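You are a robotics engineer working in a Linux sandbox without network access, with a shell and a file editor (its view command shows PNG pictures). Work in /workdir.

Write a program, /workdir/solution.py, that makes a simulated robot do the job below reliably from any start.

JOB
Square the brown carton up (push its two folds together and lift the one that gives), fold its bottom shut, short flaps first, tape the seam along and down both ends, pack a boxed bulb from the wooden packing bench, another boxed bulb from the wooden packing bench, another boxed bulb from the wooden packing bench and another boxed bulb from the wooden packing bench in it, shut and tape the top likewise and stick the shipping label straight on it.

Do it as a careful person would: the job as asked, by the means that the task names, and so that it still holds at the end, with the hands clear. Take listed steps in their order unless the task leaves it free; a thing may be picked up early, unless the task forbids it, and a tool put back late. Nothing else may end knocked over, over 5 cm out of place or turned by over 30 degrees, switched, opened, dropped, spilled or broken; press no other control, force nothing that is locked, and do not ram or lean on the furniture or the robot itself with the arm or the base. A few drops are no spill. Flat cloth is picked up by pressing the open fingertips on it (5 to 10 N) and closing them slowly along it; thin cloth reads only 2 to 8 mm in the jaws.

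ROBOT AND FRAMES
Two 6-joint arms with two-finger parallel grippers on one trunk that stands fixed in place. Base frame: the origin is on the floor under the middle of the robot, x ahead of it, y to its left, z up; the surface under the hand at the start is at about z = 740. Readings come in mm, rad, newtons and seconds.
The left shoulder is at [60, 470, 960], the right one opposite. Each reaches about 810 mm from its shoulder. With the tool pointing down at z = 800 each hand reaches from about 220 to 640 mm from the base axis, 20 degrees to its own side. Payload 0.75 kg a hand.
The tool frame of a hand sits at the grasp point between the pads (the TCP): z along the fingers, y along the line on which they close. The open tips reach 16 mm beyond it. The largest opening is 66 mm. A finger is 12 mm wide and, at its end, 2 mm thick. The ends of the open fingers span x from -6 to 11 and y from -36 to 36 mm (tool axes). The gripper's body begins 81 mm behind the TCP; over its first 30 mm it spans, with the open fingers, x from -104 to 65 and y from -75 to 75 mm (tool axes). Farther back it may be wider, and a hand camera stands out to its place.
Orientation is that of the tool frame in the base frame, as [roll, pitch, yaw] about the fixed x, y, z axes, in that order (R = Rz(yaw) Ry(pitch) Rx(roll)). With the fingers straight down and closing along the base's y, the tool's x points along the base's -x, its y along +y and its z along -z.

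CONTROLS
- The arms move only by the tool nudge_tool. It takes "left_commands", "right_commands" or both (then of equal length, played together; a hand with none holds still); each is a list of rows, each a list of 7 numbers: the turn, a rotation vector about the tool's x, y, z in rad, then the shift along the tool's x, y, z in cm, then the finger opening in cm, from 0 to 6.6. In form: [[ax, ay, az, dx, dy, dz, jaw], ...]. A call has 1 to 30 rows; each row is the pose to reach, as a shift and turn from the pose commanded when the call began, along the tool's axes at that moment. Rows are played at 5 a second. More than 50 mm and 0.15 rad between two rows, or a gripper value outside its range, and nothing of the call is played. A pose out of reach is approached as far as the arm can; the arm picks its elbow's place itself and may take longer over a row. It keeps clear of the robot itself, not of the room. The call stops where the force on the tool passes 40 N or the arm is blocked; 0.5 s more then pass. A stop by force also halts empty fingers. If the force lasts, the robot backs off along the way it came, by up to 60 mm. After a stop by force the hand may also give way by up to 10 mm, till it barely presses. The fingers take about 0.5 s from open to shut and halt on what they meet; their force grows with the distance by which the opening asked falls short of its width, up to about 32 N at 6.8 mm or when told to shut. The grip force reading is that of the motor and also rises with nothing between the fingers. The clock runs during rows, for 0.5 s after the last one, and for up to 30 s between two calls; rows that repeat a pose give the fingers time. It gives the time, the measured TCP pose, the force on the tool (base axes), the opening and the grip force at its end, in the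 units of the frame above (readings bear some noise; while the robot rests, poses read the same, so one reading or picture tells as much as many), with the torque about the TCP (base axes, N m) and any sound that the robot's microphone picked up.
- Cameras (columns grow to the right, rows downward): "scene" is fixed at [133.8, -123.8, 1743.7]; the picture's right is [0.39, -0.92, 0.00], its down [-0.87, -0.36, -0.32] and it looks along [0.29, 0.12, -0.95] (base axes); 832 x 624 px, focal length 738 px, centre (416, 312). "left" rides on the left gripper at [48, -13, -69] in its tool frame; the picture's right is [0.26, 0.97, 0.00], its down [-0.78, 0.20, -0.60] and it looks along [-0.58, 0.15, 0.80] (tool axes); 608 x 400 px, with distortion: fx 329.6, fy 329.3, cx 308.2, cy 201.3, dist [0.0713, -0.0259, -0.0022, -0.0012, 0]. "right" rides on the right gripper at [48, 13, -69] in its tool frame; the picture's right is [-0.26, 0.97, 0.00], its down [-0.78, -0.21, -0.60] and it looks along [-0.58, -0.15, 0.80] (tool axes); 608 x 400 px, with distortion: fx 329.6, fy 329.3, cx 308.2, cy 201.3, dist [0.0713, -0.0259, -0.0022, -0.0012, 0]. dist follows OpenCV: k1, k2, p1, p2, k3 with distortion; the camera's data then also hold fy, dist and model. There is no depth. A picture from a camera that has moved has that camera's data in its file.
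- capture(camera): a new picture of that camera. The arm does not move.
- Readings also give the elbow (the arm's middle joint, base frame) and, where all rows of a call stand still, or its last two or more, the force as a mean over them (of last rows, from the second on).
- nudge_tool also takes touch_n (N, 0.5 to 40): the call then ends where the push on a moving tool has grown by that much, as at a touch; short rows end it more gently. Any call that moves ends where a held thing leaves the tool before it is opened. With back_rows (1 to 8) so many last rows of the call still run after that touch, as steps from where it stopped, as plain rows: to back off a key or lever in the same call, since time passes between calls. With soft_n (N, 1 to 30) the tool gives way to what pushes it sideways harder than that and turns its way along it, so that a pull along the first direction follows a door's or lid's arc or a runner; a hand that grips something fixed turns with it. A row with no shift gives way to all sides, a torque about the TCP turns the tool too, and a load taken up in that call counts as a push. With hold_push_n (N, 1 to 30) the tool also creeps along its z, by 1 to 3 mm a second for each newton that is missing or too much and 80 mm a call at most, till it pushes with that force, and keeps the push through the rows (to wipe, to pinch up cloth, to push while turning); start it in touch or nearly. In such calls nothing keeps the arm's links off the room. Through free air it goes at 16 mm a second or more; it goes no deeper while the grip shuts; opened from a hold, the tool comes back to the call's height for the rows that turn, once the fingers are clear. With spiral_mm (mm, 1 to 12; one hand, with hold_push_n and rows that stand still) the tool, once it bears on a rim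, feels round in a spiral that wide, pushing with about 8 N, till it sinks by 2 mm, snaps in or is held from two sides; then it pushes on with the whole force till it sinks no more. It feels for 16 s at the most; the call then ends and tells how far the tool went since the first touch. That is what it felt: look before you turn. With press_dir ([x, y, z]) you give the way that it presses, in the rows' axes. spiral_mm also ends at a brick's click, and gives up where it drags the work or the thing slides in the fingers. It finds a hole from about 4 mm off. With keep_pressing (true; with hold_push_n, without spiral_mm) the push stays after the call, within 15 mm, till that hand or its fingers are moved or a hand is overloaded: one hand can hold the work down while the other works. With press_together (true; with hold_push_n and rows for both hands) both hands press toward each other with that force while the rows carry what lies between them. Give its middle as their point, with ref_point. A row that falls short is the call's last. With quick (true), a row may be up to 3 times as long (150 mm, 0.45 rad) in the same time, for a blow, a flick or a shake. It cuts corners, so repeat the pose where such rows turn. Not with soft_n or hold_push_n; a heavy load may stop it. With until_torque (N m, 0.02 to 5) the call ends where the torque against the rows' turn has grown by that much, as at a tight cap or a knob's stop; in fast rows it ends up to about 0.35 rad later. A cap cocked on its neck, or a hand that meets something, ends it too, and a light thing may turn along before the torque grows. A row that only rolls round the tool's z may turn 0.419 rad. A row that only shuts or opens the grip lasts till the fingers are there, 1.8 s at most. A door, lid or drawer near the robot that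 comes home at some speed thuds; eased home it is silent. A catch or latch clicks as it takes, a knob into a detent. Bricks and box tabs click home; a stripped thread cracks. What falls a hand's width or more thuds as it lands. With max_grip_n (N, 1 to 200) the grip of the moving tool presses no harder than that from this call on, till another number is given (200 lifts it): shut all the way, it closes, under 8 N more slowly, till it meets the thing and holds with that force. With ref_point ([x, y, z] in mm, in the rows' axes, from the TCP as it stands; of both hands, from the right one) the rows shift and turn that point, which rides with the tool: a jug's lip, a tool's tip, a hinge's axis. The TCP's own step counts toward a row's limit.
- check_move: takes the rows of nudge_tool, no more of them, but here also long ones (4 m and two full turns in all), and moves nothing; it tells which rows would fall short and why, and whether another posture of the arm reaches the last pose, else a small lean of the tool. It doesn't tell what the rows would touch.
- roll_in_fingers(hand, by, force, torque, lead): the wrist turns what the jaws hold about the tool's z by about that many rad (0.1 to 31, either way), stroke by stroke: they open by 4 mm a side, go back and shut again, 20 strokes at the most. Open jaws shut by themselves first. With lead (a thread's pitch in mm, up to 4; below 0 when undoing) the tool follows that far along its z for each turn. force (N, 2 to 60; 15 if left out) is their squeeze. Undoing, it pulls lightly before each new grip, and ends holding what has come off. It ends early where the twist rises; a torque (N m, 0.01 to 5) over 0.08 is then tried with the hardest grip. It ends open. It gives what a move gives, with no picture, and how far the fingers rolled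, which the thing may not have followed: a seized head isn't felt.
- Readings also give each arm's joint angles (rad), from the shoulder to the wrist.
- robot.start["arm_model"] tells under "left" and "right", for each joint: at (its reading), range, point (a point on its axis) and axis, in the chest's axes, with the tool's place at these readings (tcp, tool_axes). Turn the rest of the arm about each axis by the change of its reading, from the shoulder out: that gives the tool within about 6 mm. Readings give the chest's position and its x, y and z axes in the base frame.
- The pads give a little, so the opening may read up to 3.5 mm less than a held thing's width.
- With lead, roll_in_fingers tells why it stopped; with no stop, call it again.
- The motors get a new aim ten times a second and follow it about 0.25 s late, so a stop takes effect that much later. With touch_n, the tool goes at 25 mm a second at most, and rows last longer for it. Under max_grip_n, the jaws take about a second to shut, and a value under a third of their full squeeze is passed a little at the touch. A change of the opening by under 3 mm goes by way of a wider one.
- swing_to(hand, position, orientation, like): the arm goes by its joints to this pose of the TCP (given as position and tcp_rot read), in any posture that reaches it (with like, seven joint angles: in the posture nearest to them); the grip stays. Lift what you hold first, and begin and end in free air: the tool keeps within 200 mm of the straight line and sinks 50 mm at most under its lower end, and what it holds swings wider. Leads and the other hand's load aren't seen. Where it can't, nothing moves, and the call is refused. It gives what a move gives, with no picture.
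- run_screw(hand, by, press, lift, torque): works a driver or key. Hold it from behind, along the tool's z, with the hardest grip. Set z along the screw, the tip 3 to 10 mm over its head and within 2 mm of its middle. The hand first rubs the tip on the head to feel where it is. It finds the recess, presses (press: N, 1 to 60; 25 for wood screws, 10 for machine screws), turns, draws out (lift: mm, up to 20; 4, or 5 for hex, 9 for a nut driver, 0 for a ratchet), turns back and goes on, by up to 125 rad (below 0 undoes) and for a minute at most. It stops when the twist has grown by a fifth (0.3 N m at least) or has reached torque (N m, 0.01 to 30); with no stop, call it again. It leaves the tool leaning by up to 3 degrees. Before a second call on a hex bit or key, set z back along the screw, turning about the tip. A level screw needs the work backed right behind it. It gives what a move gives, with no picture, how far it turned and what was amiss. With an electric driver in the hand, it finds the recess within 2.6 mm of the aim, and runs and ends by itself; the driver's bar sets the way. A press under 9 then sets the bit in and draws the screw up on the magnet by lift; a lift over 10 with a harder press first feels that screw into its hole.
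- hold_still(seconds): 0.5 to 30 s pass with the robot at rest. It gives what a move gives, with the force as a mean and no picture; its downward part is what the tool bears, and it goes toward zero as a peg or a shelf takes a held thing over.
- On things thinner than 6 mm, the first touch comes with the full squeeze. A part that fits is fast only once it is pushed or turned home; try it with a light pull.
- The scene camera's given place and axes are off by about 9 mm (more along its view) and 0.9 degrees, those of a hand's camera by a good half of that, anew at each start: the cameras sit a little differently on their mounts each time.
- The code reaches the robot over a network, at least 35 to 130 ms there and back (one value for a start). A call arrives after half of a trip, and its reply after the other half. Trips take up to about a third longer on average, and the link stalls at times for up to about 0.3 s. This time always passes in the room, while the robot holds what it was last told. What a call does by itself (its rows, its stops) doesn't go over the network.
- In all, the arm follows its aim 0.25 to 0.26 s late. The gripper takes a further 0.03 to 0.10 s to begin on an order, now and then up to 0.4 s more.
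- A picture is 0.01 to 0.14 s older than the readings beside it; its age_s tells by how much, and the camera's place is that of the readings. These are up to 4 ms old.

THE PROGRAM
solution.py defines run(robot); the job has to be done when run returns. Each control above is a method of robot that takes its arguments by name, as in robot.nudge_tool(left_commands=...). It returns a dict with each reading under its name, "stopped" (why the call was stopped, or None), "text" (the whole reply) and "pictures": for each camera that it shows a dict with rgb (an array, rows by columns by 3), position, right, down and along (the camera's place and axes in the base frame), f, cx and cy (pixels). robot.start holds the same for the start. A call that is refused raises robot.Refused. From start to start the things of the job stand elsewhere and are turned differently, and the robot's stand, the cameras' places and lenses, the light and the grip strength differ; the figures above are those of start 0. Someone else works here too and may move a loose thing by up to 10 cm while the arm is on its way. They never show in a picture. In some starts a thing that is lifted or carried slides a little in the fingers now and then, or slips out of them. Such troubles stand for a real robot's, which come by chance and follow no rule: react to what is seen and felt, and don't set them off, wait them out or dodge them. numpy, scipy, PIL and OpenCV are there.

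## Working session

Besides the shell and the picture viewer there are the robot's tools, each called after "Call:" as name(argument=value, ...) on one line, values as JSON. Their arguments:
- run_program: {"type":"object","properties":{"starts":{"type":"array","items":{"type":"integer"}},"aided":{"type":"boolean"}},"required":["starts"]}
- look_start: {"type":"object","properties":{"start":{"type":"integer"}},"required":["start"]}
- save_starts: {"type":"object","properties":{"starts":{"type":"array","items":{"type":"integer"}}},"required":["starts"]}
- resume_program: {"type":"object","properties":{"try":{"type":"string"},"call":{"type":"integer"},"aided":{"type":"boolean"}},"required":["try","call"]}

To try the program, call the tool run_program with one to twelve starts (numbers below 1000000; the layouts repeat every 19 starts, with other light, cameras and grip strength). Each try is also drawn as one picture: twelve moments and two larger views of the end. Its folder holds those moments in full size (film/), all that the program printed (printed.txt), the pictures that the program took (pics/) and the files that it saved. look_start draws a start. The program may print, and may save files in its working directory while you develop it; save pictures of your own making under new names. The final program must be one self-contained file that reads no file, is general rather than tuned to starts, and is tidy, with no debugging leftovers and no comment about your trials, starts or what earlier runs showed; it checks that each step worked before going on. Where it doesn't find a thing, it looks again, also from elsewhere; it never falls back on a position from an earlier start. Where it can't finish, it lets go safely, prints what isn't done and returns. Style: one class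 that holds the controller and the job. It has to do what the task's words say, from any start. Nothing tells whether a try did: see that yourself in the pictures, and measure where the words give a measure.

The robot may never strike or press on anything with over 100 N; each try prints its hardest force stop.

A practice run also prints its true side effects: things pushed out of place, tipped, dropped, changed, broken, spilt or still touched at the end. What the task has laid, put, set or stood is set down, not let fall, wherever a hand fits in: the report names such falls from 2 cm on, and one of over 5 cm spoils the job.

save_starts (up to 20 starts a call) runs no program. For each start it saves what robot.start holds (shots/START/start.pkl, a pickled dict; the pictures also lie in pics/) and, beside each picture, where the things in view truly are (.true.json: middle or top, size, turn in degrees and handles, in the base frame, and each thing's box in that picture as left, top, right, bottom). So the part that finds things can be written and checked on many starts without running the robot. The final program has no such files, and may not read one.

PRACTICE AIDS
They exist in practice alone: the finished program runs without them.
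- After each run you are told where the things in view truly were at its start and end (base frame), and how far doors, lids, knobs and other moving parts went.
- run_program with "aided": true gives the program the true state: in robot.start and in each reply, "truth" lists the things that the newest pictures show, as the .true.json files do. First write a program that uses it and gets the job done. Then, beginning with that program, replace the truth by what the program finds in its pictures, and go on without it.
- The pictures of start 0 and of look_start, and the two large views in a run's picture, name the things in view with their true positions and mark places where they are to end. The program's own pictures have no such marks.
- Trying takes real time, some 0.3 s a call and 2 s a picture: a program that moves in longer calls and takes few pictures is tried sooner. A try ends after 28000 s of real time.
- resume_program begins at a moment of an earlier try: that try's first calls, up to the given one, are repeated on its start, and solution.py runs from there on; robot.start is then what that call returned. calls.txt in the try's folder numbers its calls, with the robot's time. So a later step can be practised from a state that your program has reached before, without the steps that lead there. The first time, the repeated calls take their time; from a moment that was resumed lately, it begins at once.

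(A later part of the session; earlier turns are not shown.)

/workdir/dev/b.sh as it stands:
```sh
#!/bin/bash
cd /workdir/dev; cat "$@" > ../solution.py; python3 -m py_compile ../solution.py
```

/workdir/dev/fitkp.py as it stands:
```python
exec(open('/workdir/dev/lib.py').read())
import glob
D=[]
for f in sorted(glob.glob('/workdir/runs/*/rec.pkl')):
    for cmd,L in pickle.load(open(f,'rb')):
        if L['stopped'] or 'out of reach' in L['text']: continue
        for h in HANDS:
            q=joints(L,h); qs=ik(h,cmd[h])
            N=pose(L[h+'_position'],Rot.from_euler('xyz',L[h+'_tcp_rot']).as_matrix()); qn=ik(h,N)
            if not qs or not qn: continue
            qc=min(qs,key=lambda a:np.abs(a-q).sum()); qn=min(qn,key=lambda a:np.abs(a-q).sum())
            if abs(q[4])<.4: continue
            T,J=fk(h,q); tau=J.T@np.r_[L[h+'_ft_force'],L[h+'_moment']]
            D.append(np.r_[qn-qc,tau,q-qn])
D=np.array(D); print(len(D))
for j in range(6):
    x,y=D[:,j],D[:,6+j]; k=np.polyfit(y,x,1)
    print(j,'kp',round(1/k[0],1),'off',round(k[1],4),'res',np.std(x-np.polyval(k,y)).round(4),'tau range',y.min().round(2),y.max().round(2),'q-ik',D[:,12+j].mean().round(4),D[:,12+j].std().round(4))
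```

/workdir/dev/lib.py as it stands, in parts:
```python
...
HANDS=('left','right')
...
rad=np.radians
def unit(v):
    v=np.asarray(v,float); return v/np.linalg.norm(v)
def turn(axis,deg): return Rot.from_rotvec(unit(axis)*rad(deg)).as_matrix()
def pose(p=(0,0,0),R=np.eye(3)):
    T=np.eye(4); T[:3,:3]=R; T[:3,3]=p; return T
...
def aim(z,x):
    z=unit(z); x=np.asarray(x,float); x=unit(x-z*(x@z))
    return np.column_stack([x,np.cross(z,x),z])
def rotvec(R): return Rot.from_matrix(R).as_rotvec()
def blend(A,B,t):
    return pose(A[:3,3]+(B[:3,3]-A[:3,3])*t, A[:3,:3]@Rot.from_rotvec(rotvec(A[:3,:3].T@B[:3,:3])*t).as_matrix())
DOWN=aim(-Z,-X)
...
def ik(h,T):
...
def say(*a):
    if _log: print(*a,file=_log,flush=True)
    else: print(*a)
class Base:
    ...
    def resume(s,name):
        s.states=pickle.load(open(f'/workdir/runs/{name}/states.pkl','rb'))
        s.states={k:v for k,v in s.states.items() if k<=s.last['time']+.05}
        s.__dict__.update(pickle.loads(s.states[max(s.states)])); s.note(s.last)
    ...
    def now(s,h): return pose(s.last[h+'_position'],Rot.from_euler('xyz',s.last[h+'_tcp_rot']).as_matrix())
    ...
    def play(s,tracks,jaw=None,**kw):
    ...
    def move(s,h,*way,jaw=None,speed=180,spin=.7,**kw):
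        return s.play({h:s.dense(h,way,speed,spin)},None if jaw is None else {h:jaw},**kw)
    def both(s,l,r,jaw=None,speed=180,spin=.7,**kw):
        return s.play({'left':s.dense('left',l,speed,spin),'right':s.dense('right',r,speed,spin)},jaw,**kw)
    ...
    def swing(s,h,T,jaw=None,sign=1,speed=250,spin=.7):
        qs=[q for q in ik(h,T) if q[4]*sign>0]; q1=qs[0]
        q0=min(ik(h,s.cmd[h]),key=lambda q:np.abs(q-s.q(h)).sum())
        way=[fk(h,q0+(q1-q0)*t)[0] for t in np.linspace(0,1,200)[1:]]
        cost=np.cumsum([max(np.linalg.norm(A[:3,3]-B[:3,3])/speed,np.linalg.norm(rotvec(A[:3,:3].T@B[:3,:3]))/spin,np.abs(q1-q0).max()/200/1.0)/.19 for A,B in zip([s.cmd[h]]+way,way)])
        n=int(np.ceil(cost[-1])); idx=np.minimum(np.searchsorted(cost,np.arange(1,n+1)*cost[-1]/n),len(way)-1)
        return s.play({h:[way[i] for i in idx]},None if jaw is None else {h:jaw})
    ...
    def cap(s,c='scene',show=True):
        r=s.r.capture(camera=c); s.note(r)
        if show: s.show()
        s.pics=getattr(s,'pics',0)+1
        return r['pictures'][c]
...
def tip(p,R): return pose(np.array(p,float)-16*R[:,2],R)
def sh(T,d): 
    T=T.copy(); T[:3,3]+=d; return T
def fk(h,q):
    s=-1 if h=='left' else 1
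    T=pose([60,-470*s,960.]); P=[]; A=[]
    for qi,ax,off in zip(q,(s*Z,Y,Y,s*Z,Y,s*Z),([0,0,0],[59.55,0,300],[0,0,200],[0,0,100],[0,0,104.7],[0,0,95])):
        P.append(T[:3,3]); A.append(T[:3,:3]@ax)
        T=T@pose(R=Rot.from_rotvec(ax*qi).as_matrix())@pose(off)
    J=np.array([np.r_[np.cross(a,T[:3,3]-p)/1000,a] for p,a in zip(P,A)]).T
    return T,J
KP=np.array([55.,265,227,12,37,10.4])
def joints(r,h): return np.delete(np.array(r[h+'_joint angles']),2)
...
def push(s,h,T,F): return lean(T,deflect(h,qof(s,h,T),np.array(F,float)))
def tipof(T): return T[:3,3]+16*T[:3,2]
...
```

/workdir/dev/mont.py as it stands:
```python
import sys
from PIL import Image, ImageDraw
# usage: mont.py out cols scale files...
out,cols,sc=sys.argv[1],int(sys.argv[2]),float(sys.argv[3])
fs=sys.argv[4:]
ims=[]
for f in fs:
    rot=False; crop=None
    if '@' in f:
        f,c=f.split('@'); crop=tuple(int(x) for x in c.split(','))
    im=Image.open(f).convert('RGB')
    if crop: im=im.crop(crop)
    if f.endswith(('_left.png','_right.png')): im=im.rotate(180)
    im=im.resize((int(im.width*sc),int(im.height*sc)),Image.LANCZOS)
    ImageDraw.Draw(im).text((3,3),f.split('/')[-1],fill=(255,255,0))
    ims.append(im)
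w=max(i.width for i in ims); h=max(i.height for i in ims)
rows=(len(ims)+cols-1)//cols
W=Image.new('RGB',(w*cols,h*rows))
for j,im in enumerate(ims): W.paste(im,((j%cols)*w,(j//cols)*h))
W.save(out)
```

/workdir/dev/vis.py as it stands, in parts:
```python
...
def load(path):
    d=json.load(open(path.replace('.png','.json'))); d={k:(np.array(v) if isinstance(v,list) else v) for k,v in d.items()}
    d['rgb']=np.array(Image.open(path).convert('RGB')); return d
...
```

```bash
cd /workdir; sed -i "s#runs/\*/rec.pkl')):#runs/*/rec.pkl'))[2:]:#" dev/fitkp.py; python - <<'EOF'
s=open('/workdir/dev/fitkp.py').read()
s=s.replace("k=np.polyfit(y,x,1)","k=np.polyfit(y,x,1); print('   rev',np.polyfit(x,y,1).round(2),np.corrcoef(x,y)[0,1].round(3))")
open('/workdir/dev/fitkp.py','w').write(s)
EOF
python dev/fitkp.py
```

```text
188
   rev [41.04 -0.34] 0.707
0 kp 82.0 off 0.0044 res 0.0159 tau range -7.34 0.57 q-ik -0.0001 0.0006
   rev [68.05  0.07] 0.481
1 kp 294.2 off -0.0019 res 0.0103 tau range -10.13 2.75 q-ik -0.0 0.0008
   rev [50.1   0.11] 0.502
2 kp 198.5 off 0.0012 res 0.0109 tau range -3.09 5.91 q-ik -0.0001 0.0009
   rev [15.85 -0.07] 0.542
3 kp 54.0 off 0.0023 res 0.0149 tau range -2.88 1.01 q-ik -0.0001 0.0015
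   rev [24.53  0.  ] 0.432
4 kp 131.1 off 0.0011 res 0.0081 tau range -1.65 2.01 q-ik 0.0005 0.0012
   rev [4.   0.01] 0.551
5 kp 13.2 off -0.0009 res 0.0091 tau range -0.3 0.32 q-ik -0.0006 0.0018
```

```bash
cd /workdir; cat > dev/fitkp.py <<'EOF'
exec(open('/workdir/dev/lib.py').read())
import glob,sys
for f in sys.argv[1:]:
    for cmd,L in pickle.load(open(f'/workdir/runs/{f}/rec.pkl','rb')):
        if L['stopped'] or 'out of reach' in L['text']: continue
        for h in HANDS:
            if np.linalg.norm(L[h+'_ft_force'])<8: continue
            q=joints(L,h); qs=ik(h,cmd[h])
            qc=min(qs,key=lambda a:np.abs(a-q).sum())
            T,J=fk(h,q); tau=J.T@np.r_[L[h+'_ft_force'],L[h+'_moment']]
            print(h[0],'dq',((q-qc)*1000).round(0),'tau',tau.round(2),'k',(tau/(q-qc)).round(0))
EOF
python dev/fitkp.py 019_start10 016_start10 | head -14
```

```text
l dq [-58. -14.  31. -36. -17.   6.] tau [-4.94  1.1   3.94 -1.21 -1.08 -0.06] k [ 85. -81. 126.  34.  65. -10.]
r dq [-56.   1.  14. -37.  -0.  -9.] tau [-4.76  1.02  2.88 -1.83  0.16 -0.19] k [  86. 1046.  208.   49. -625.   23.]
l dq [-72. -13.  33. -43. -18.  16.] tau [-5.91  1.74  4.9  -1.45 -1.37 -0.02] k [  82. -138.  148.   34.   77.   -1.]
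r dq [-73.  19.  16. -36.  -4. -27.] tau [-5.73  1.87  3.06 -2.16 -0.19 -0.15] k [ 79. 100. 189.  60.  44.   6.]
l dq [-93. -11.  40. -48. -22.   3.] tau [-6.89  2.29  5.91 -1.82 -1.65 -0.11] k [  74. -206.  149.   38.   75.  -32.]
r dq [-92.  17.  19. -56.  -3. -22.] tau [-7.27  1.56  3.31 -2.84 -0.24 -0.3 ] k [ 79.  93. 178.  51.  72.  14.]
l dq [-93. -11.  40. -46. -22.   3.] tau [-7.15  1.45  5.49 -1.69 -1.63 -0.09] k [  77. -131.  138.   37.   74.  -28.]
r dq [-92.  17.  19. -54.  -3. -22.] tau [-7.34  1.56  3.53 -2.88 -0.14 -0.29] k [ 80.  93. 189.  54.  41.  13.]
r dq [  3. -14. -24.  -4.  14. -26.] tau [-0.2  -4.69 -3.09 -0.9   0.36 -0.04] k [-66. 330. 131. 209.  27.   2.]
r dq [-16. -23.  -5. -26.   6. -43.] tau [-1.04 -5.78 -2.81 -1.69  1.04 -0.21] k [ 66. 250. 518.  65. 168.   5.]
```

```bash
cd /workdir; sed -i 's/KP=np.array(\[55.,265,227,12,37,10.4\])/KP=np.array([68.,265,200,36,65,12])/' dev/lib.py; cat > dev/e5.py <<'EOF'
def run(robot):
    s=Base(robot); s.resume('019_start10')
    A=np.array([385,82,s.zl]); B=np.array([385,82-240,s.zr+3.5])
    RL=aim([0,-np.tan(rad(42)),-1],-X)
    L=lambda F,d=0: push(s,'left',tip(A+[0,2+d,0],RL),[0,-F,-1.5])
    def Rr(th,F):
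        tilt=np.interp(th,[0,20,85,160],[12,12,-18,-18]); xt=np.interp(th,[0,30,85],[0,0,28])
        R=turn(Y,-xt)@turn(X,tilt)@DOWN
        P=B+160*np.array([0,-np.cos(rad(th)),np.sin(rad(th))])+[0,0,3.5]
        return push(s,'right',pose(P-R@[0,7,4],R),F)
    def diag(th,F):
        return F*unit([0,240+160*np.cos(rad(th)),-160*np.sin(rad(th))])+[0,0,-1]
    Fm=lambda th: np.interp(th,[0,12,40,90],[20,18,10,8])
    for ths in ((10,15,20,25,30),(35,40,45,50,55,60),(65,70,75,80,85,90)):
        s.play({'left':[L(diag(t,Fm(t))[1]) for t in np.repeat(ths,2)],'right':[Rr(t,diag(t,Fm(t))) for t in np.linspace(ths[0]-2.5,ths[-1],2*len(ths))]})
    s.cap()
    s.both([L(0)],[Rr(92,[0,4,-12])],speed=20)
    s.move('left',L(0,40),speed=50)
    s.move('left',sh(L(0,150),[0,0,80]))
    for ths in ((95,100,105,110),(115,120,125,130),(135,140,145,150,155)):
        s.move('right',*[Rr(t,[0,np.interp(t,[90,150],[4,2]),np.interp(t,[90,130],[-12,-6])]) for t in ths],speed=50)
    s.cap()
    for ths in ((145,135,125),(115,105),(95,85),(75,65)):
        s.move('right',*[Rr(t,[0,0,np.interp(t,[90,130],[-3,-3])]) for t in ths],speed=50)
    s.move('right',sh(s.cmd['right'],[0,-60,40]))
    s.cap()
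EOF
dev/b.sh lib.py e5.py
```

```text
(no output)
```

Call:
resume_program(try="019_start10", call=49, aided=true)

```text
start 10: the program ran to its end; ended at 130 s after 17 calls; force stops 1, the hardest at 41 N; side effects: none; picture: runs/020_start10/film.png
truly, at the start (base frame, mm): brown carton middle [390.0, -40.0, 742.0], turned -90.0 degrees; boxed bulb middle [467.0, 173.0, 764.0], turned 148.0 degrees; brown carton inside top [340.0, -40.0, 823.0], turned -90.0 degrees; boxed bulb middle [309.0, 265.0, 764.0], turned -4.0 degrees; boxed bulb middle [435.0, 264.0, 764.0], turned 5.0 degrees; boxed bulb middle [303.0, 170.0, 764.0], turned 3.0 degrees; shipping label middle [575.0, 215.0, 815.0], turned -90.0 degrees; brown carton left bottom flap middle [298.0, 0.0, 748.0], turned to 0.0 degrees (shut 90.0, open 0.0); brown carton front bottom flap middle [294.0, -40.0, 742.0], turned to 0.0 degrees (shut 90.0, open 0.0); label feeder middle [601.0, 215.0, 777.0], turned -90.0 degrees; brown carton left wall middle [390.0, 0.0, 748.0], turned to 2.0 degrees (shut 90.0, open 0.0); brown carton back bottom flap middle [294.0, -200.0, 751.0], turned to 0.0 degrees (shut 90.0, open 0.0); brown carton back wall middle [390.0, -200.0, 751.0], turned to 178.0 degrees (shut 90.0, open 0.0); brown carton left top flap middle [482.0, 0.0, 748.0], turned to 0.0 degrees (shut 90.0, open 0.0); brown carton front top flap middle [486.0, -40.0, 742.0], turned to 0.0 degrees (shut 90.0, open 0.0); brown carton back top flap middle [486.0, -200.0, 751.0], turned to 0.0 degrees (shut 90.0, open 0.0)
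truly, at the end (base frame, mm): brown carton middle [406.0, 0.0, 742.0], turned -91.0 degrees; boxed bulb middle [275.0, 376.0, 764.0], turned 88.0 degrees; boxed bulb middle [420.0, 376.0, 764.0], turned 89.0 degrees; boxed bulb middle [491.0, 377.0, 764.0], turned -94.0 degrees; boxed bulb middle [348.0, 374.0, 764.0], turned 89.0 degrees; shipping label middle [575.0, 215.0, 815.0], turned -90.0 degrees; brown carton left wall middle [408.0, 116.0, 824.0], turned to 85.6 degrees (shut 90.0, open 0.0); brown carton left bottom flap middle [316.0, 118.0, 824.0], turned to 0.1 degrees (shut 90.0, open 0.0); brown carton left top flap middle [501.0, 113.0, 824.0], turned to 1.1 degrees (shut 90.0, open 0.0); brown carton right wall middle [403.0, -128.0, 823.0], turned to 85.6 degrees (shut 90.0, open 0.0); brown carton right bottom flap middle [310.0, -125.0, 823.0], turned to -0.1 degrees (shut 90.0, open 0.0); brown carton right top flap middle [495.0, -130.0, 823.0], turned to -0.0 degrees (shut 90.0, open 0.0); red tape gun middle [424.0, -448.0, 769.0], turned 5.0 degrees; label feeder middle [601.0, 215.0, 777.0], turned -90.0 degrees; brown carton front bottom flap middle [310.0, 3.0, 743.0], turned to 1.3 degrees (shut 90.0, open 0.0); brown carton back wall middle [405.0, -12.0, 905.0], turned to 94.4 degrees (shut 90.0, open 0.0)
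truly, parts that move: brown carton left bottom flap turns from 90 (shut) to 0 (open) degrees: 0 at the start, 0 to 0.1 on the way, 0.1 at the end; brown carton front bottom flap turns from 90 (shut) to 0 (open) degrees: 0 at the start, 0 to 1.5 on the way, 1.3 at the end; brown carton left wall turns from 90 (shut) to 0 (open) degrees: 2 at the start, 2 to 135 on the way, 85.6 at the end; brown carton back bottom flap turns from 90 (shut) to 0 (open) degrees: 0 at the start, 0 to 0 on the way, 0 at the end; brown carton back wall turns from 90 (shut) to 0 (open) degrees: 178 at the start, 45 to 178 on the way, 94.4 at the end; brown carton left top flap turns from 90 (shut) to 0 (open) degrees: 0 at the start, 0 to 8.1 on the way, 1.1 at the end; brown carton front top flap turns from 90 (shut) to 0 (open) degrees: 0 at the start, 0 to 0.1 on the way, 0.1 at the end; brown carton back top flap turns from 90 (shut) to 0 (open) degrees: 0 at the start, -4.4 to 0 on the way, -1.3 at the end
```

```bash
cd /workdir; cat runs/020_start10/log.txt; tail -1 runs/020_start10/calls.txt
```

```text
t102.8 l p[383 95 761] e[17 26 -5] F[1 14 0] j0.0
t102.8 r p[382 -306 822] e[5 -28 -8] F[0 -14 2] j0.0
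   T: bbf=0 btf=0 carton[394, -38, 742] y-91 t0 fbf=0 gun[424, -448, 769] y5 t0 label[575, 215, 815] y-90 t0 lbf=0 ltf=0 lw=26
t106.0 l p[383 96 760] e[11 18 -3] F[1 9 0] j0.0
t106.0 r p[383 -247 890] e[9 -22 2] F[-5 -13 13] j0.0
   T: carton[395, -37, 742] y-90 t0 ftf=0 lw=56
t109.1 l p[384 97 759] e[9 15 -2] F[1 8 -0] j0.0
t109.1 r p[380 -158 919] e[10 -9 13] F[-2 -8 16] j0.0
   T: lw=90
   T: rbf=0 rtf=0
t110.8 l p[384 98 758] e[-0 2 2] F[1 -0 1] j0.0
t110.8 r p[381 -157 919] e[11 -6 23] F[-3 -7 22] j0.0
   T: carton[395, -38, 742] y-90 t0
t112.3 l p[377 128 758] e[-8 -8 2] F[1 -4 2] j0.0
   T: lw=91
t113.7 l p[382 247 834] e[-2 1 -3] F[2 -1 -2] j0.0
   T: lw=92
t115.9 r p[372 -107 889] e[1 -5 0] F[-2 -5 2] j0.0
   T: carton[394, -31, 742] y-91 t0 lw=113
t118.2 r p[374 -60 863] e[1 -4 -2] F[-3 -5 1] j0.0
   T: carton[396, -28, 742] y-91 t0 lw=132
t120.7 r p[386 -28 856] e[0 0 0] F[0 3 3] j0.0
   T: btf=-4 carton[409, -1, 743] y-91 t1 fbf=2 ltf=8 lw=135
   STOP stopped in row 10 (right hand): the force on the tool passed its limit at 41 N (
t123.1 r p[380 -72 868] e[-0 1 -10] F[2 4 -1] j0.0
   T: btf=-1 carton[406, 0, 742] y-91 t0 fbf=1 ltf=1 lw=120
t125.0 r p[378 -121 895] e[-2 2 -7] F[2 4 -1] j0.0
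   T: lw=99
t126.8 r p[378 -178 900] e[-3 -0 -7] F[2 3 -1] j0.0
   T: lw=86
t128.7 r p[380 -232 888] e[-1 1 -5] F[2 3 -2] j0.0
t129.9 r p[382 -291 928] e[-0 2 -5] F[3 2 -1] j0.0
66 130.0 s capture
```

```bash
cd /workdir; cat > /tmp/t.py <<'EOF'
exec(open('/workdir/dev/lib.py').read())
def side(sg,psi,roll,flip=1):
    z=np.array([0,-sg*np.sin(rad(psi)),-np.cos(rad(psi))]); return turn(Y,roll)@aim(z,flip*np.array([0,-sg,1.]))
for psi in (45,60):
 for flip in (1,-1):
  for h,sg in(('left',1),('right',-1)):
    for roll,z in ((-60,823),(-30,900),(0,920),(30,876)):
        print(psi,flip,h,roll,[q for q in ik(h,tip([400,sg*122-10,z],side(sg,psi,roll,flip))) if q[4]>0])
EOF
python /tmp/t.py
```

```text
45 1 left -60 [array([ 0.78,  0.54,  2.31,  3.05,  0.92, -1.15])]
45 1 left -30 [array([0.66, 0.21, 2.14, 1.74, 0.35, 0.42])]
45 1 left 0 [array([0.54, 0.29, 1.84, 0.98, 0.82, 1.49])]
45 1 left 30 [array([0.46, 0.59, 1.58, 1.  , 1.22, 1.76])]
45 1 right -60 [array([ 0.73,  0.53,  2.36,  2.99,  0.95, -1.14])]
45 1 right -30 [array([0.61, 0.18, 2.18, 1.74, 0.39, 0.39])]
45 1 right 0 [array([0.5 , 0.26, 1.88, 0.98, 0.84, 1.44])]
45 1 right 30 [array([0.42, 0.56, 1.62, 0.99, 1.24, 1.72])]
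45 -1 left -60 [array([0.78, 0.54, 2.31, 3.05, 0.92, 1.99])]
45 -1 left -30 [array([ 0.66,  0.21,  2.14,  1.74,  0.35, -2.72])]
45 -1 left 0 [array([ 0.54,  0.29,  1.84,  0.98,  0.82, -1.66])]
45 -1 left 30 [array([ 0.46,  0.59,  1.58,  1.  ,  1.22, -1.38])]
45 -1 right -60 [array([0.73, 0.53, 2.36, 2.99, 0.95, 2.  ])]
45 -1 right -30 [array([ 0.61,  0.18,  2.18,  1.74,  0.39, -2.75])]
45 -1 right 0 [array([ 0.5 ,  0.26,  1.88,  0.98,  0.84, -1.7 ])]
45 -1 right 30 [array([ 0.42,  0.56,  1.62,  0.99,  1.24, -1.42])]
60 1 left -60 [array([ 0.61,  0.63,  2.26,  2.59,  1.1 , -0.97])]
60 1 left -30 [array([0.54, 0.3 , 2.17, 1.95, 0.72, 0.11])]
60 1 left 0 [array([0.47, 0.33, 1.95, 1.41, 0.9 , 1.04])]
60 1 left 30 [array([0.41, 0.58, 1.76, 1.32, 1.18, 1.47])]
60 1 right -60 [array([ 0.55,  0.62,  2.3 ,  2.54,  1.13, -0.98])]
60 1 right -30 [array([0.49, 0.28, 2.2 , 1.92, 0.76, 0.1 ])]
60 1 right 0 [array([0.42, 0.31, 1.99, 1.4 , 0.93, 1.01])]
60 1 right 30 [array([0.37, 0.56, 1.8 , 1.3 , 1.2 , 1.44])]
60 -1 left -60 [array([0.61, 0.63, 2.26, 2.59, 1.1 , 2.17])]
60 -1 left -30 [array([ 0.54,  0.3 ,  2.17,  1.95,  0.72, -3.03])]
60 -1 left 0 [array([ 0.47,  0.33,  1.95,  1.41,  0.9 , -2.1 ])]
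60 -1 left 30 [array([ 0.41,  0.58,  1.76,  1.32,  1.18, -1.67])]
60 -1 right -60 [array([0.55, 0.62, 2.3 , 2.54, 1.13, 2.16])]
60 -1 right -30 [array([ 0.49,  0.28,  2.2 ,  1.92,  0.76, -3.04])]
60 -1 right 0 [array([ 0.42,  0.31,  1.99,  1.4 ,  0.93, -2.13])]
60 -1 right 30 [array([ 0.37,  0.56,  1.8 ,  1.3 ,  1.2 , -1.7 ])]
```

```bash
cd /workdir; cat > dev/e6.py <<'EOF'
SG={'left':1,'right':-1}
def side(sg,psi,roll):
    z=np.array([0,-sg*np.sin(rad(psi)),-np.cos(rad(psi))]); return turn(Y,roll)@aim(z,np.array([0,-sg,1.]))
def two(s,frames,speed=120,spin=.5,jaw=None,**kw):
    rows={h:[] for h in HANDS}; prev=s.cmd
    for f in frames:
        n=int(np.ceil(max(max(np.linalg.norm(f[h][:3,3]-prev[h][:3,3])/(speed*.2),np.linalg.norm(rotvec(f[h][:3,:3].T@prev[h][:3,:3]))/(spin*.2),1e-6) for h in HANDS)))
        for h in HANDS: rows[h]+=[blend(prev[h],f[h],k/n) for k in range(1,n+1)]
        prev=f
    return s.play(rows,None if jaw is None else dict.fromkeys(HANDS,jaw),**kw)
def tipup(s,c0,yaw0,c1,yaw1,h0,h1,F=7):
    def hands(c,yaw,roll,gap,F):
        Q=turn(Z,yaw)
        return {h:push(s,h,tip(np.array(c)+Q@Y*sg*(127+gap),Q@side(sg,55,roll-50)),Q@Y*-sg*F) for h,sg in SG.items()}
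    c0=np.array([*c0,740.+h0]); c1=np.array([*c1,740.+h1])
    pre=hands(c0+[0,0,60],yaw0,15,50,0)
    for h in HANDS: s.swing(h,pre[h],jaw=66)
    two(s,[hands(c0,yaw0,0,20,0)]); two(s,[hands(c0,yaw0,0,0,F)],speed=30)
    way=[]
    for r in range(0,91,10):
        t=r/90; c=c0+(c1-c0)*t; c[2]=740+h1*np.sin(rad(r))+h0*np.cos(rad(r))+22
        way.append(hands(c,yaw0+(yaw1-yaw0)*t,r,0,F))
    two(s,way[:5]); two(s,way[5:])
    two(s,[hands(c1+[0,0,-4],yaw1,90,0,F)],speed=30)
    two(s,[hands(c1,yaw1,90,25,0)],speed=40)
    two(s,[hands(c1+[0,0,60],yaw1,60,60,0)])
def run(robot):
    s=Base(robot); s.resume('020_start10')
    tipup(s,(405,-6),-1,(390,-10),0,83,136)
    s.cap()
    say('== short flaps')
    c=np.array([390,-10.,928])
    def fl(h,a,r=58,tilt=None):
        sg=SG[h]; tilt=np.interp(a,[0,90],[25,5]) if tilt is None else tilt
        P=c+Y*sg*(118-r*np.sin(rad(a))+3*np.cos(rad(a)))+Z*(r*np.cos(rad(a))+3*np.sin(rad(a)))
        return tip(P,side(sg,tilt,-10))
    two(s,[{h:fl(h,-25) for h in HANDS}],jaw=30)
    s.cap()
    for rng in (range(-10,91,10),(80,60,40,20)):
        two(s,[{h:fl(h,a) for h in HANDS} for a in rng],speed=50)
    for rng in (range(30,121,10),(130,140,150),(130,110,90,70,50,30)):
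        two(s,[{h:fl(h,a) for h in HANDS} for a in rng],speed=50)
    two(s,[{h:sh(s.cmd[h],[-50,SG[h]*150,50]) for h in HANDS}])
    s.cap()
EOF
dev/b.sh lib.py e6.py
```

```text
(no output)
```

Call:
resume_program(try="020_start10", call=66, aided=true)

```text
start 10: the program ran to its end; ended at 170 s after 19 calls; force stops 5, the hardest at 45 N; side effects: none; picture: runs/021_start10/film.png
truly, at the start (base frame, mm): brown carton middle [390.0, -40.0, 742.0], turned -90.0 degrees; boxed bulb middle [467.0, 173.0, 764.0], turned 148.0 degrees; brown carton inside top [340.0, -40.0, 823.0], turned -90.0 degrees; boxed bulb middle [309.0, 265.0, 764.0], turned -4.0 degrees; boxed bulb middle [435.0, 264.0, 764.0], turned 5.0 degrees; boxed bulb middle [303.0, 170.0, 764.0], turned 3.0 degrees; shipping label middle [575.0, 215.0, 815.0], turned -90.0 degrees; brown carton left bottom flap middle [298.0, 0.0, 748.0], turned to 0.0 degrees (shut 90.0, open 0.0); brown carton front bottom flap middle [294.0, -40.0, 742.0], turned to 0.0 degrees (shut 90.0, open 0.0); label feeder middle [601.0, 215.0, 777.0], turned -90.0 degrees; brown carton left wall middle [390.0, 0.0, 748.0], turned to 2.0 degrees (shut 90.0, open 0.0); brown carton back bottom flap middle [294.0, -200.0, 751.0], turned to 0.0 degrees (shut 90.0, open 0.0); brown carton back wall middle [390.0, -200.0, 751.0], turned to 178.0 degrees (shut 90.0, open 0.0); brown carton left top flap middle [482.0, 0.0, 748.0], turned to 0.0 degrees (shut 90.0, open 0.0); brown carton front top flap middle [486.0, -40.0, 742.0], turned to 0.0 degrees (shut 90.0, open 0.0); brown carton back top flap middle [486.0, -200.0, 751.0], turned to 0.0 degrees (shut 90.0, open 0.0)
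truly, at the end (base frame, mm): brown carton middle [307.0, -14.0, 876.0], turned -134.0 degrees; boxed bulb middle [275.0, 376.0, 764.0], turned 88.0 degrees; brown carton inside top [366.0, -70.0, 926.0], turned -134.0 degrees; boxed bulb middle [491.0, 377.0, 764.0], turned -94.0 degrees; boxed bulb middle [348.0, 374.0, 764.0], turned 89.0 degrees; shipping label middle [575.0, 215.0, 815.0], turned -90.0 degrees; brown carton right bottom flap middle [291.0, -148.0, 969.0], turned to 6.7 degrees (shut 90.0, open 0.0); brown carton back bottom flap middle [438.0, -114.0, 973.0], turned to -1.1 degrees (shut 90.0, open 0.0); brown carton right wall middle [288.0, -152.0, 876.0], turned to 96.4 degrees (shut 90.0, open 0.0); brown carton back wall middle [437.0, -114.0, 876.0], turned to 83.6 degrees (shut 90.0, open 0.0); brown carton left bottom flap middle [456.0, 24.0, 969.0], turned to 1.4 degrees (shut 90.0, open 0.0); brown carton front bottom flap middle [307.0, -13.0, 973.0], turned to -1.3 degrees (shut 90.0, open 0.0); brown carton left wall middle [456.0, 24.0, 876.0], turned to 96.4 degrees (shut 90.0, open 0.0); brown carton right top flap middle [288.0, -152.0, 784.0], turned to -0.0 degrees (shut 90.0, open 0.0); brown carton back top flap middle [436.0, -113.0, 780.0], turned to 1.4 degrees (shut 90.0, open 0.0); brown carton left top flap middle [457.0, 25.0, 784.0], turned to -0.5 degrees (shut 90.0, open 0.0)
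truly, parts that move: brown carton left bottom flap turns from 90 (shut) to 0 (open) degrees: 0 at the start, 0 to 10 on the way, 1.4 at the end; brown carton front bottom flap turns from 90 (shut) to 0 (open) degrees: 0 at the start, -12.3 to 1.5 on the way, -1.3 at the end; brown carton left wall turns from 90 (shut) to 0 (open) degrees: 2 at the start, 2 to 135 on the way, 96.4 at the end; brown carton back bottom flap turns from 90 (shut) to 0 (open) degrees: 0 at the start, -7.2 to 0 on the way, -1.1 at the end; brown carton back wall turns from 90 (shut) to 0 (open) degrees: 178 at the start, 45 to 178 on the way, 83.6 at the end; brown carton left top flap turns from 90 (shut) to 0 (open) degrees: 0 at the start, -2.5 to 8.1 on the way, -0.5 at the end; brown carton front top flap turns from 90 (shut) to 0 (open) degrees: 0 at the start, -1.6 to 1.1 on the way, 1.1 at the end; brown carton back top flap turns from 90 (shut) to 0 (open) degrees: 0 at the start, -4.4 to 6 on the way, 1.4 at the end
```

```bash
cd /workdir; cat runs/021_start10/log.txt; tail -1 runs/021_start10/calls.txt
```

```text
t132.5 l p[399 186 882] e[-4 2 -8] F[2 -1 -3] j65.6
   T: bbf=0 btf=-1 carton[406, 0, 742] y-91 t0 gun[424, -448, 769] y5 t0 label[575, 215, 815] y-90 t0 lbf=0 ltf=1 lw=86 rbf=0 rtf=0
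t136.3 r p[397 -194 896] e[0 2 5] F[0 -0 2] j65.6
   T: fbf=1
t137.8 l p[397 158 827] e[-4 4 -2] F[-0 0 2] j65.6
t137.8 r p[396 -166 832] e[0 -1 3] F[0 -1 2] j65.6
t139.8 l p[397 138 830] e[8 19 -3] F[-4 12 4] j65.6
t139.8 r p[399 -150 834] e[14 -18 1] F[-2 -11 1] j66.0
   T: carton[414, -4, 742] y-90 t0 lw=85
t142.3 l p[394 136 910] e[6 17 -15] F[-1 9 -1] j65.6
t142.3 r p[393 -151 914] e[7 -17 -11] F[-0 -8 -3] j66.0
   T: carton[351, -14, 826] y-93 t38 lw=90
t144.9 l p[382 119 904] e[-5 3 -4] F[-3 2 0] j65.6
t144.9 r p[385 -138 910] e[-2 -2 1] F[-3 -2 1] j65.6
   T: carton[335, -21, 872] y-110 t71 lw=119
t146.6 l p[383 119 882] e[-4 3 -1] F[-0 2 2] j65.6
t146.6 r p[388 -137 888] e[-0 -1 5] F[-0 -3 3] j66.0
   T: carton[337, -20, 871] y-109 t75 lw=120
t148.5 l p[392 156 872] e[-4 1 -11] F[4 -2 -2] j65.6
t148.5 r p[395 -173 877] e[-1 2 -6] F[3 1 -3] j65.6
   T: carton[348, 1, 876] y-107 t90 lw=97
t150.3 l p[387 189 936] e[-5 -1 -9] F[4 -2 -2] j65.6
t150.3 r p[390 -209 940] e[-1 1 -5] F[3 0 -1] j65.6
== short flaps
t152.5 l p[383 144 981] e[-5 2 -13] F[-1 -1 -2] j29.6
t152.5 r p[385 -165 983] e[-2 -3 -11] F[0 -0 -2] j29.6
t158.0 l p[407 77 953] e[0 0 0] F[-2 3 -0] j29.6
t158.0 r p[419 -108 981] e[0 0 0] F[-2 -4 3] j31.3
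   T: bbf=-6 btf=6 carton[321, -22, 882] y-134 t93 fbf=-12 lbf=10 ltf=-2 lw=135 rbf=18
   STOP stopped in row 22 (right hand): the force on the tool passed its limit at 40 N (
t161.7 l p[387 96 993] e[-1 -1 -6] F[3 -3 -0] j29.6
t161.7 r p[387 -116 990] e[0 0 -8] F[2 2 -0] j30.3
   T: carton[303, -9, 876] y-136 t85 fbf=-5 lbf=2 ltf=-1 lw=127 rbf=10
t164.9 l p[401 78 973] e[0 0 0] F[0 -0 2] j29.9
t164.9 r p[399 -105 984] e[0 0 0] F[-2 -2 6] j31.3
   T: carton[310, -15, 878] y-138 t90 fbf=-8 lbf=4 ltf=0 lw=135 rbf=14
   STOP stopped in row 12 (right hand): the force on the tool passed its limit at 44 N (
t166.6 l p[402 78 949] e[0 0 0] F[0 0 0] j29.6
t166.6 r p[397 -107 981] e[0 0 0] F[-3 -4 2] j30.9
   T: bbf=-7 btf=3 carton[309, -15, 877] y-139 t90 fbf=-9 lbf=9
   STOP stopped in row 6 (right hand): the force on the tool passed its limit at 45 N (t
t168.2 l p[404 79 950] e[0 0 0] F[-2 2 0] j29.6
t168.2 r p[398 -106 981] e[0 0 0] F[-4 -4 2] j31.3
   STOP stopped in row 5 (right hand): the force on the tool passed its limit at 44 N (t
t170.2 l p[355 224 997] e[2 -5 -3] F[1 -2 -0] j29.6
t170.2 r p[351 -253 1027] e[4 3 -4] F[3 2 0] j29.9
   T: bbf=-1 btf=1 carton[307, -14, 876] y-134 t90 fbf=-1 lbf=1 lw=96 rbf=7
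   T: ftf=1
85 170.4 s capture
```

View /workdir/runs/021_start10/film.png

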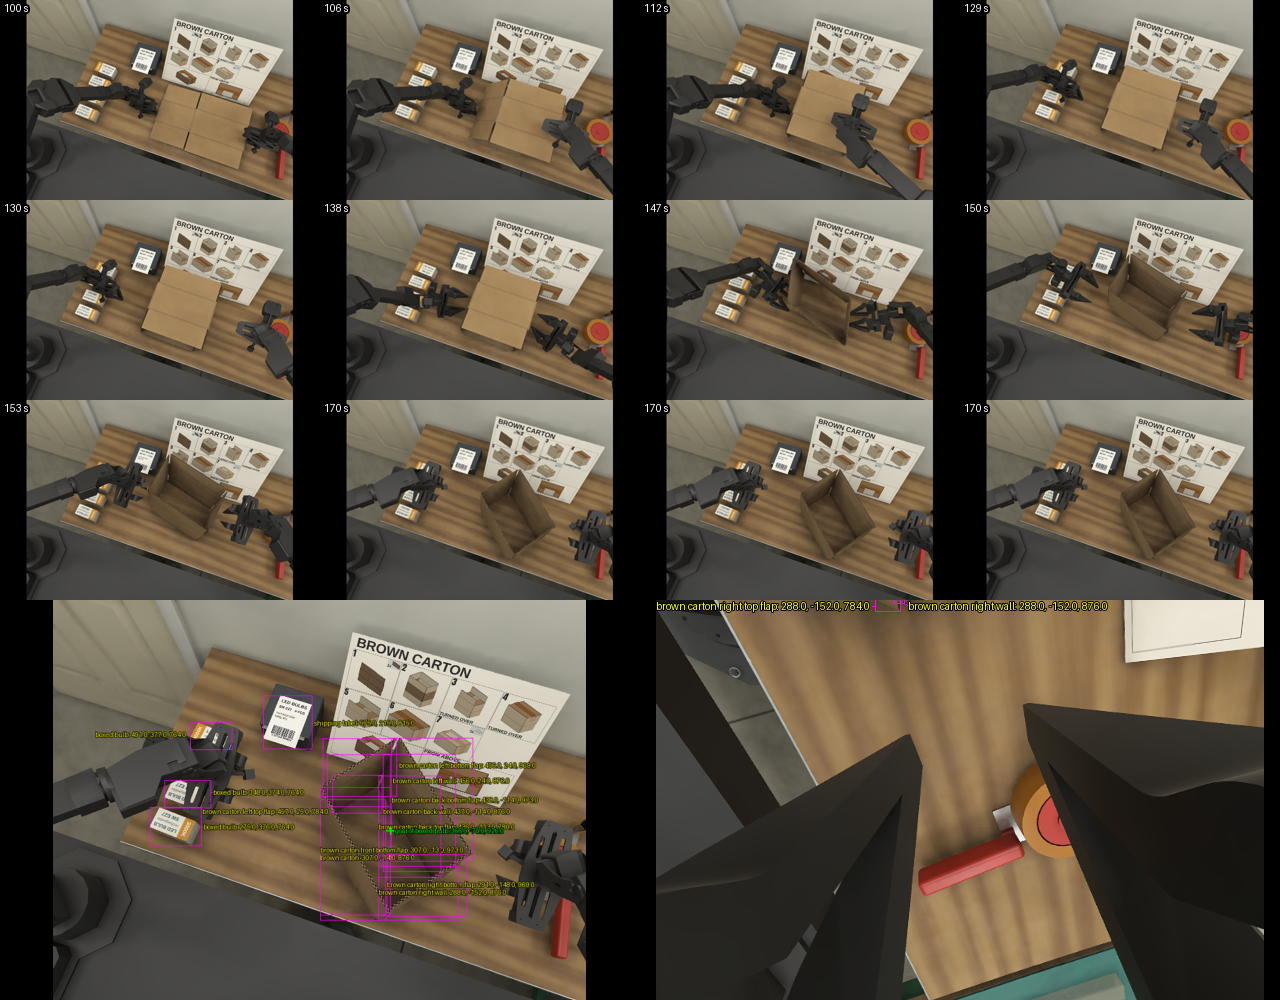

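```bash
cd /workdir; python - <<'EOF'
s=open('dev/e6.py').read()
s=s.replace("two(s,way[:5]); two(s,way[5:])","""for w in way:
        two(s,[w]); s.cap()
        for n in ('left wall','right wall'):
            t=s.truth[n]; h=n.split()[0]; ax=np.array(t['axis']); d=tipof(s.now(h))-t['centre']; say('    ',n,'tip-centre',d.round(0),'axis',ax)
    return""")
s=s[:s.index("    s.cap()\n    say('== short")]
open('dev/e7.py','w').write(s)
EOF
dev/b.sh lib.py e7.py
```

```text
(no output)
```

Call:
resume_program(try="020_start10", call=66, aided=true)

```text
start 10: the program ran to its end; ended at 152 s after 24 calls; force stops 0; side effects: bulb carton right is still touched; bulb carton left bottom is still touched; picture: runs/022_start10/film.png
truly, at the start (base frame, mm): brown carton middle [390.0, -40.0, 742.0], turned -90.0 degrees; boxed bulb middle [467.0, 173.0, 764.0], turned 148.0 degrees; brown carton inside top [340.0, -40.0, 823.0], turned -90.0 degrees; boxed bulb middle [309.0, 265.0, 764.0], turned -4.0 degrees; boxed bulb middle [435.0, 264.0, 764.0], turned 5.0 degrees; boxed bulb middle [303.0, 170.0, 764.0], turned 3.0 degrees; shipping label middle [575.0, 215.0, 815.0], turned -90.0 degrees; brown carton left bottom flap middle [298.0, 0.0, 748.0], turned to 0.0 degrees (shut 90.0, open 0.0); brown carton front bottom flap middle [294.0, -40.0, 742.0], turned to 0.0 degrees (shut 90.0, open 0.0); label feeder middle [601.0, 215.0, 777.0], turned -90.0 degrees; brown carton left wall middle [390.0, 0.0, 748.0], turned to 2.0 degrees (shut 90.0, open 0.0); brown carton back bottom flap middle [294.0, -200.0, 751.0], turned to 0.0 degrees (shut 90.0, open 0.0); brown carton back wall middle [390.0, -200.0, 751.0], turned to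 178.0 degrees (shut 90.0, open 0.0); brown carton left top flap middle [482.0, 0.0, 748.0], turned to 0.0 degrees (shut 90.0, open 0.0); brown carton front top flap middle [486.0, -40.0, 742.0], turned to 0.0 degrees (shut 90.0, open 0.0); brown carton back top flap middle [486.0, -200.0, 751.0], turned to 0.0 degrees (shut 90.0, open 0.0)
truly, at the end (base frame, mm): brown carton middle [342.0, -36.0, 845.0], turned -106.0 degrees; boxed bulb middle [275.0, 376.0, 764.0], turned 88.0 degrees; brown carton inside top [375.0, -45.0, 934.0], turned -106.0 degrees; boxed bulb middle [420.0, 376.0, 764.0], turned 89.0 degrees; boxed bulb middle [491.0, 377.0, 764.0], turned -94.0 degrees; boxed bulb middle [348.0, 374.0, 764.0], turned 89.0 degrees; shipping label middle [575.0, 215.0, 815.0], turned -90.0 degrees; brown carton right wall middle [374.0, -126.0, 888.0], turned to 122.7 degrees (shut 90.0, open 0.0); brown carton left bottom flap middle [384.0, 123.0, 960.0], turned to 0.6 degrees (shut 90.0, open 0.0); brown carton left wall middle [439.0, 108.0, 887.0], turned to 122.7 degrees (shut 90.0, open 0.0); brown carton right bottom flap middle [319.0, -111.0, 961.0], turned to -0.1 degrees (shut 90.0, open 0.0); brown carton right top flap middle [429.0, -142.0, 815.0], turned to -0.4 degrees (shut 90.0, open 0.0); brown carton back wall middle [471.0, 18.0, 930.0], turned to 57.3 degrees (shut 90.0, open 0.0); brown carton back bottom flap middle [413.0, 34.0, 1006.0], turned to 0.0 degrees (shut 90.0, open 0.0); brown carton left top flap middle [494.0, 92.0, 814.0], turned to 1.1 degrees (shut 90.0, open 0.0); brown carton front bottom flap middle [286.0, -20.0, 921.0], turned to 1.2 degrees (shut 90.0, open 0.0)
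truly, parts that move: brown carton left bottom flap turns from 90 (shut) to 0 (open) degrees: 0 at the start, 0 to 0.6 on the way, 0.6 at the end; brown carton front bottom flap turns from 90 (shut) to 0 (open) degrees: 0 at the start, 0 to 1.3 on the way, 1.2 at the end; brown carton left wall turns from 90 (shut) to 0 (open) degrees: 2 at the start, 2 to 122.7 on the way, 122.7 at the end; brown carton back bottom flap turns from 90 (shut) to 0 (open) degrees: 0 at the start, 0 to 0 on the way, 0 at the end; brown carton back wall turns from 90 (shut) to 0 (open) degrees: 178 at the start, 57.3 to 178 on the way, 57.3 at the end; brown carton left top flap turns from 90 (shut) to 0 (open) degrees: 0 at the start, 0 to 1.1 on the way, 1.1 at the end; brown carton front top flap turns from 90 (shut) to 0 (open) degrees: 0 at the start, 0 to 0 on the way, 0 at the end; brown carton back top flap turns from 90 (shut) to 0 (open) degrees: 0 at the start, -1.3 to 0 on the way, -1.3 at the end
```

```bash
cd /workdir; tail -n +8 runs/022_start10/log.txt | cut -c1-110; P=runs/022_start10/pics; python dev/mont.py /tmp/m.png 3 1.1 $(ls $P/*_scene.png | sed -n '2p;4p;6p;8p;9p;11p' | sed 's/$/@270,230,730,520/')
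```

```text
t139.6 r p[399 -149 835] e[14 -18 2] F[-3 -12 4] j66.0
   T: carton[414, -4, 742] y-91 t0 lw=85
t140.4 l p[399 139 839] e[10 20 -16] F[2 8 -5] j65.3
t140.4 r p[401 -149 844] e[16 -18 -10] F[3 -8 -5] j66.0
   T: carton[415, -4, 751] y-91 t1 lw=86
     left wall tip-centre [-11.  14.  -0.] axis [-1.    0.01  0.02]
     right wall tip-centre [-6. -4.  7.] axis [-1.    0.01  0.02]
t141.6 l p[392 138 861] e[4 19 -17] F[-1 10 -3] j65.3
t141.6 r p[396 -151 867] e[11 -18 -11] F[0 -10 -3] j66.0
   T: carton[393, -6, 771] y-91 t11 lw=85
   T: carton[392, -6, 771] y-91 t11
     left wall tip-centre [-13.  14.   6.] axis [-0.98  0.02  0.2 ]
     right wall tip-centre [-4. -5.  6.] axis [-0.98  0.02  0.2 ]
t142.8 l p[392 138 881] e[4 19 -17] F[-2 10 -3] j65.3
t142.8 r p[394 -150 887] e[10 -17 -12] F[1 -8 -2] j66.0
   T: carton[378, -8, 791] y-92 t20 lw=86
     left wall tip-centre [-14.  14.  10.] axis [-0.94  0.05  0.34]
     right wall tip-centre [-2. -4.  6.] axis [-0.94  0.05  0.34]
t144.1 l p[393 137 896] e[6 18 -18] F[-1 8 -2] j65.3
t144.1 r p[394 -151 902] e[9 -17 -12] F[0 -9 -2] j66.0
   T: carton[368, -11, 806] y-93 t27 lw=88
     left wall tip-centre [-15.  14.  14.] axis [-0.89  0.07  0.45]
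     right wall tip-centre [-1. -5.  8.] axis [-0.89  0.07  0.45]
t145.5 l p[392 136 909] e[5 18 -17] F[0 9 -2] j65.6
t145.5 r p[395 -150 916] e[10 -16 -10] F[0 -9 -1] j66.0
   T: carton[360, -14, 820] y-93 t33 lw=90
     left wall tip-centre [-16.  13.  20.] axis [-0.84  0.08  0.54]
     right wall tip-centre [-1. -4.  9.] axis [-0.84  0.08  0.54]
t146.7 l p[393 135 925] e[6 17 -8] F[-3 10 -1] j65.6
t146.7 r p[396 -150 932] e[10 -15 -0] F[-3 -10 1] j66.0
   T: carton[346, -17, 842] y-93 t42 lw=91
   T: carton[346, -18, 842] y-93 t42
     left wall tip-centre [-14.  13.  25.] axis [-0.74  0.1   0.66]
     right wall tip-centre [ 1. -3.  8.] axis [-0.74  0.1   0.66]
t147.9 l p[393 134 928] e[6 17 -7] F[-3 9 -2] j65.6
t147.9 r p[395 -149 933] e[8 -14 -1] F[-3 -11 0] j66.0
   T: carton[333, -19, 856] y-93 t51 lw=94
     left wall tip-centre [-12.  12.  23.] axis [-0.62  0.11  0.78]
     right wall tip-centre [ 3. -3.  7.] axis [-0.62  0.11  0.78]
t149.2 l p[386 125 926] e[-1 8 -5] F[-2 4 -1] j65.6
t149.2 r p[390 -143 932] e[3 -8 1] F[-3 -4 0] j65.6
   T: carton[358, -36, 852] y-105 t43 lw=116
   T: carton[362, -35, 847] y-104 t39 lw=117
     left wall tip-centre [-61.   8.   7.] axis [-0.76  0.16  0.63]
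     right wall tip-centre [ 1.  2. 22.] axis [-0.76  0.16  0.63]
t150.6 l p[384 122 918] e[-3 5 -4] F[-2 3 -1] j65.6
t150.6 r p[387 -140 924] e[-1 -4 1] F[-3 -3 0] j65.6
   T: carton[348, -38, 846] y-105 t47 lw=120
   T: carton[347, -38, 847] y-105 t48
     left wall tip-centre [-62.   5.  17.] axis [-0.64  0.18  0.75]
     right wall tip-centre [ 4.  5. 21.] axis [-0.64  0.18  0.75]
t151.7 l p[383 120 904] e[-4 4 -5] F[-3 1 0] j65.6
t151.7 r p[385 -137 912] e[-2 -1 3] F[-3 -2 2] j65.6
   T: carton[342, -36, 845] y-106 t52 lbf=1 lw=123
     left wall tip-centre [-62.  -1.  10.] axis [-0.59  0.17  0.79]
     right wall tip-centre [ 5.  2. 17.] axis [-0.59  0.17  0.79]
```

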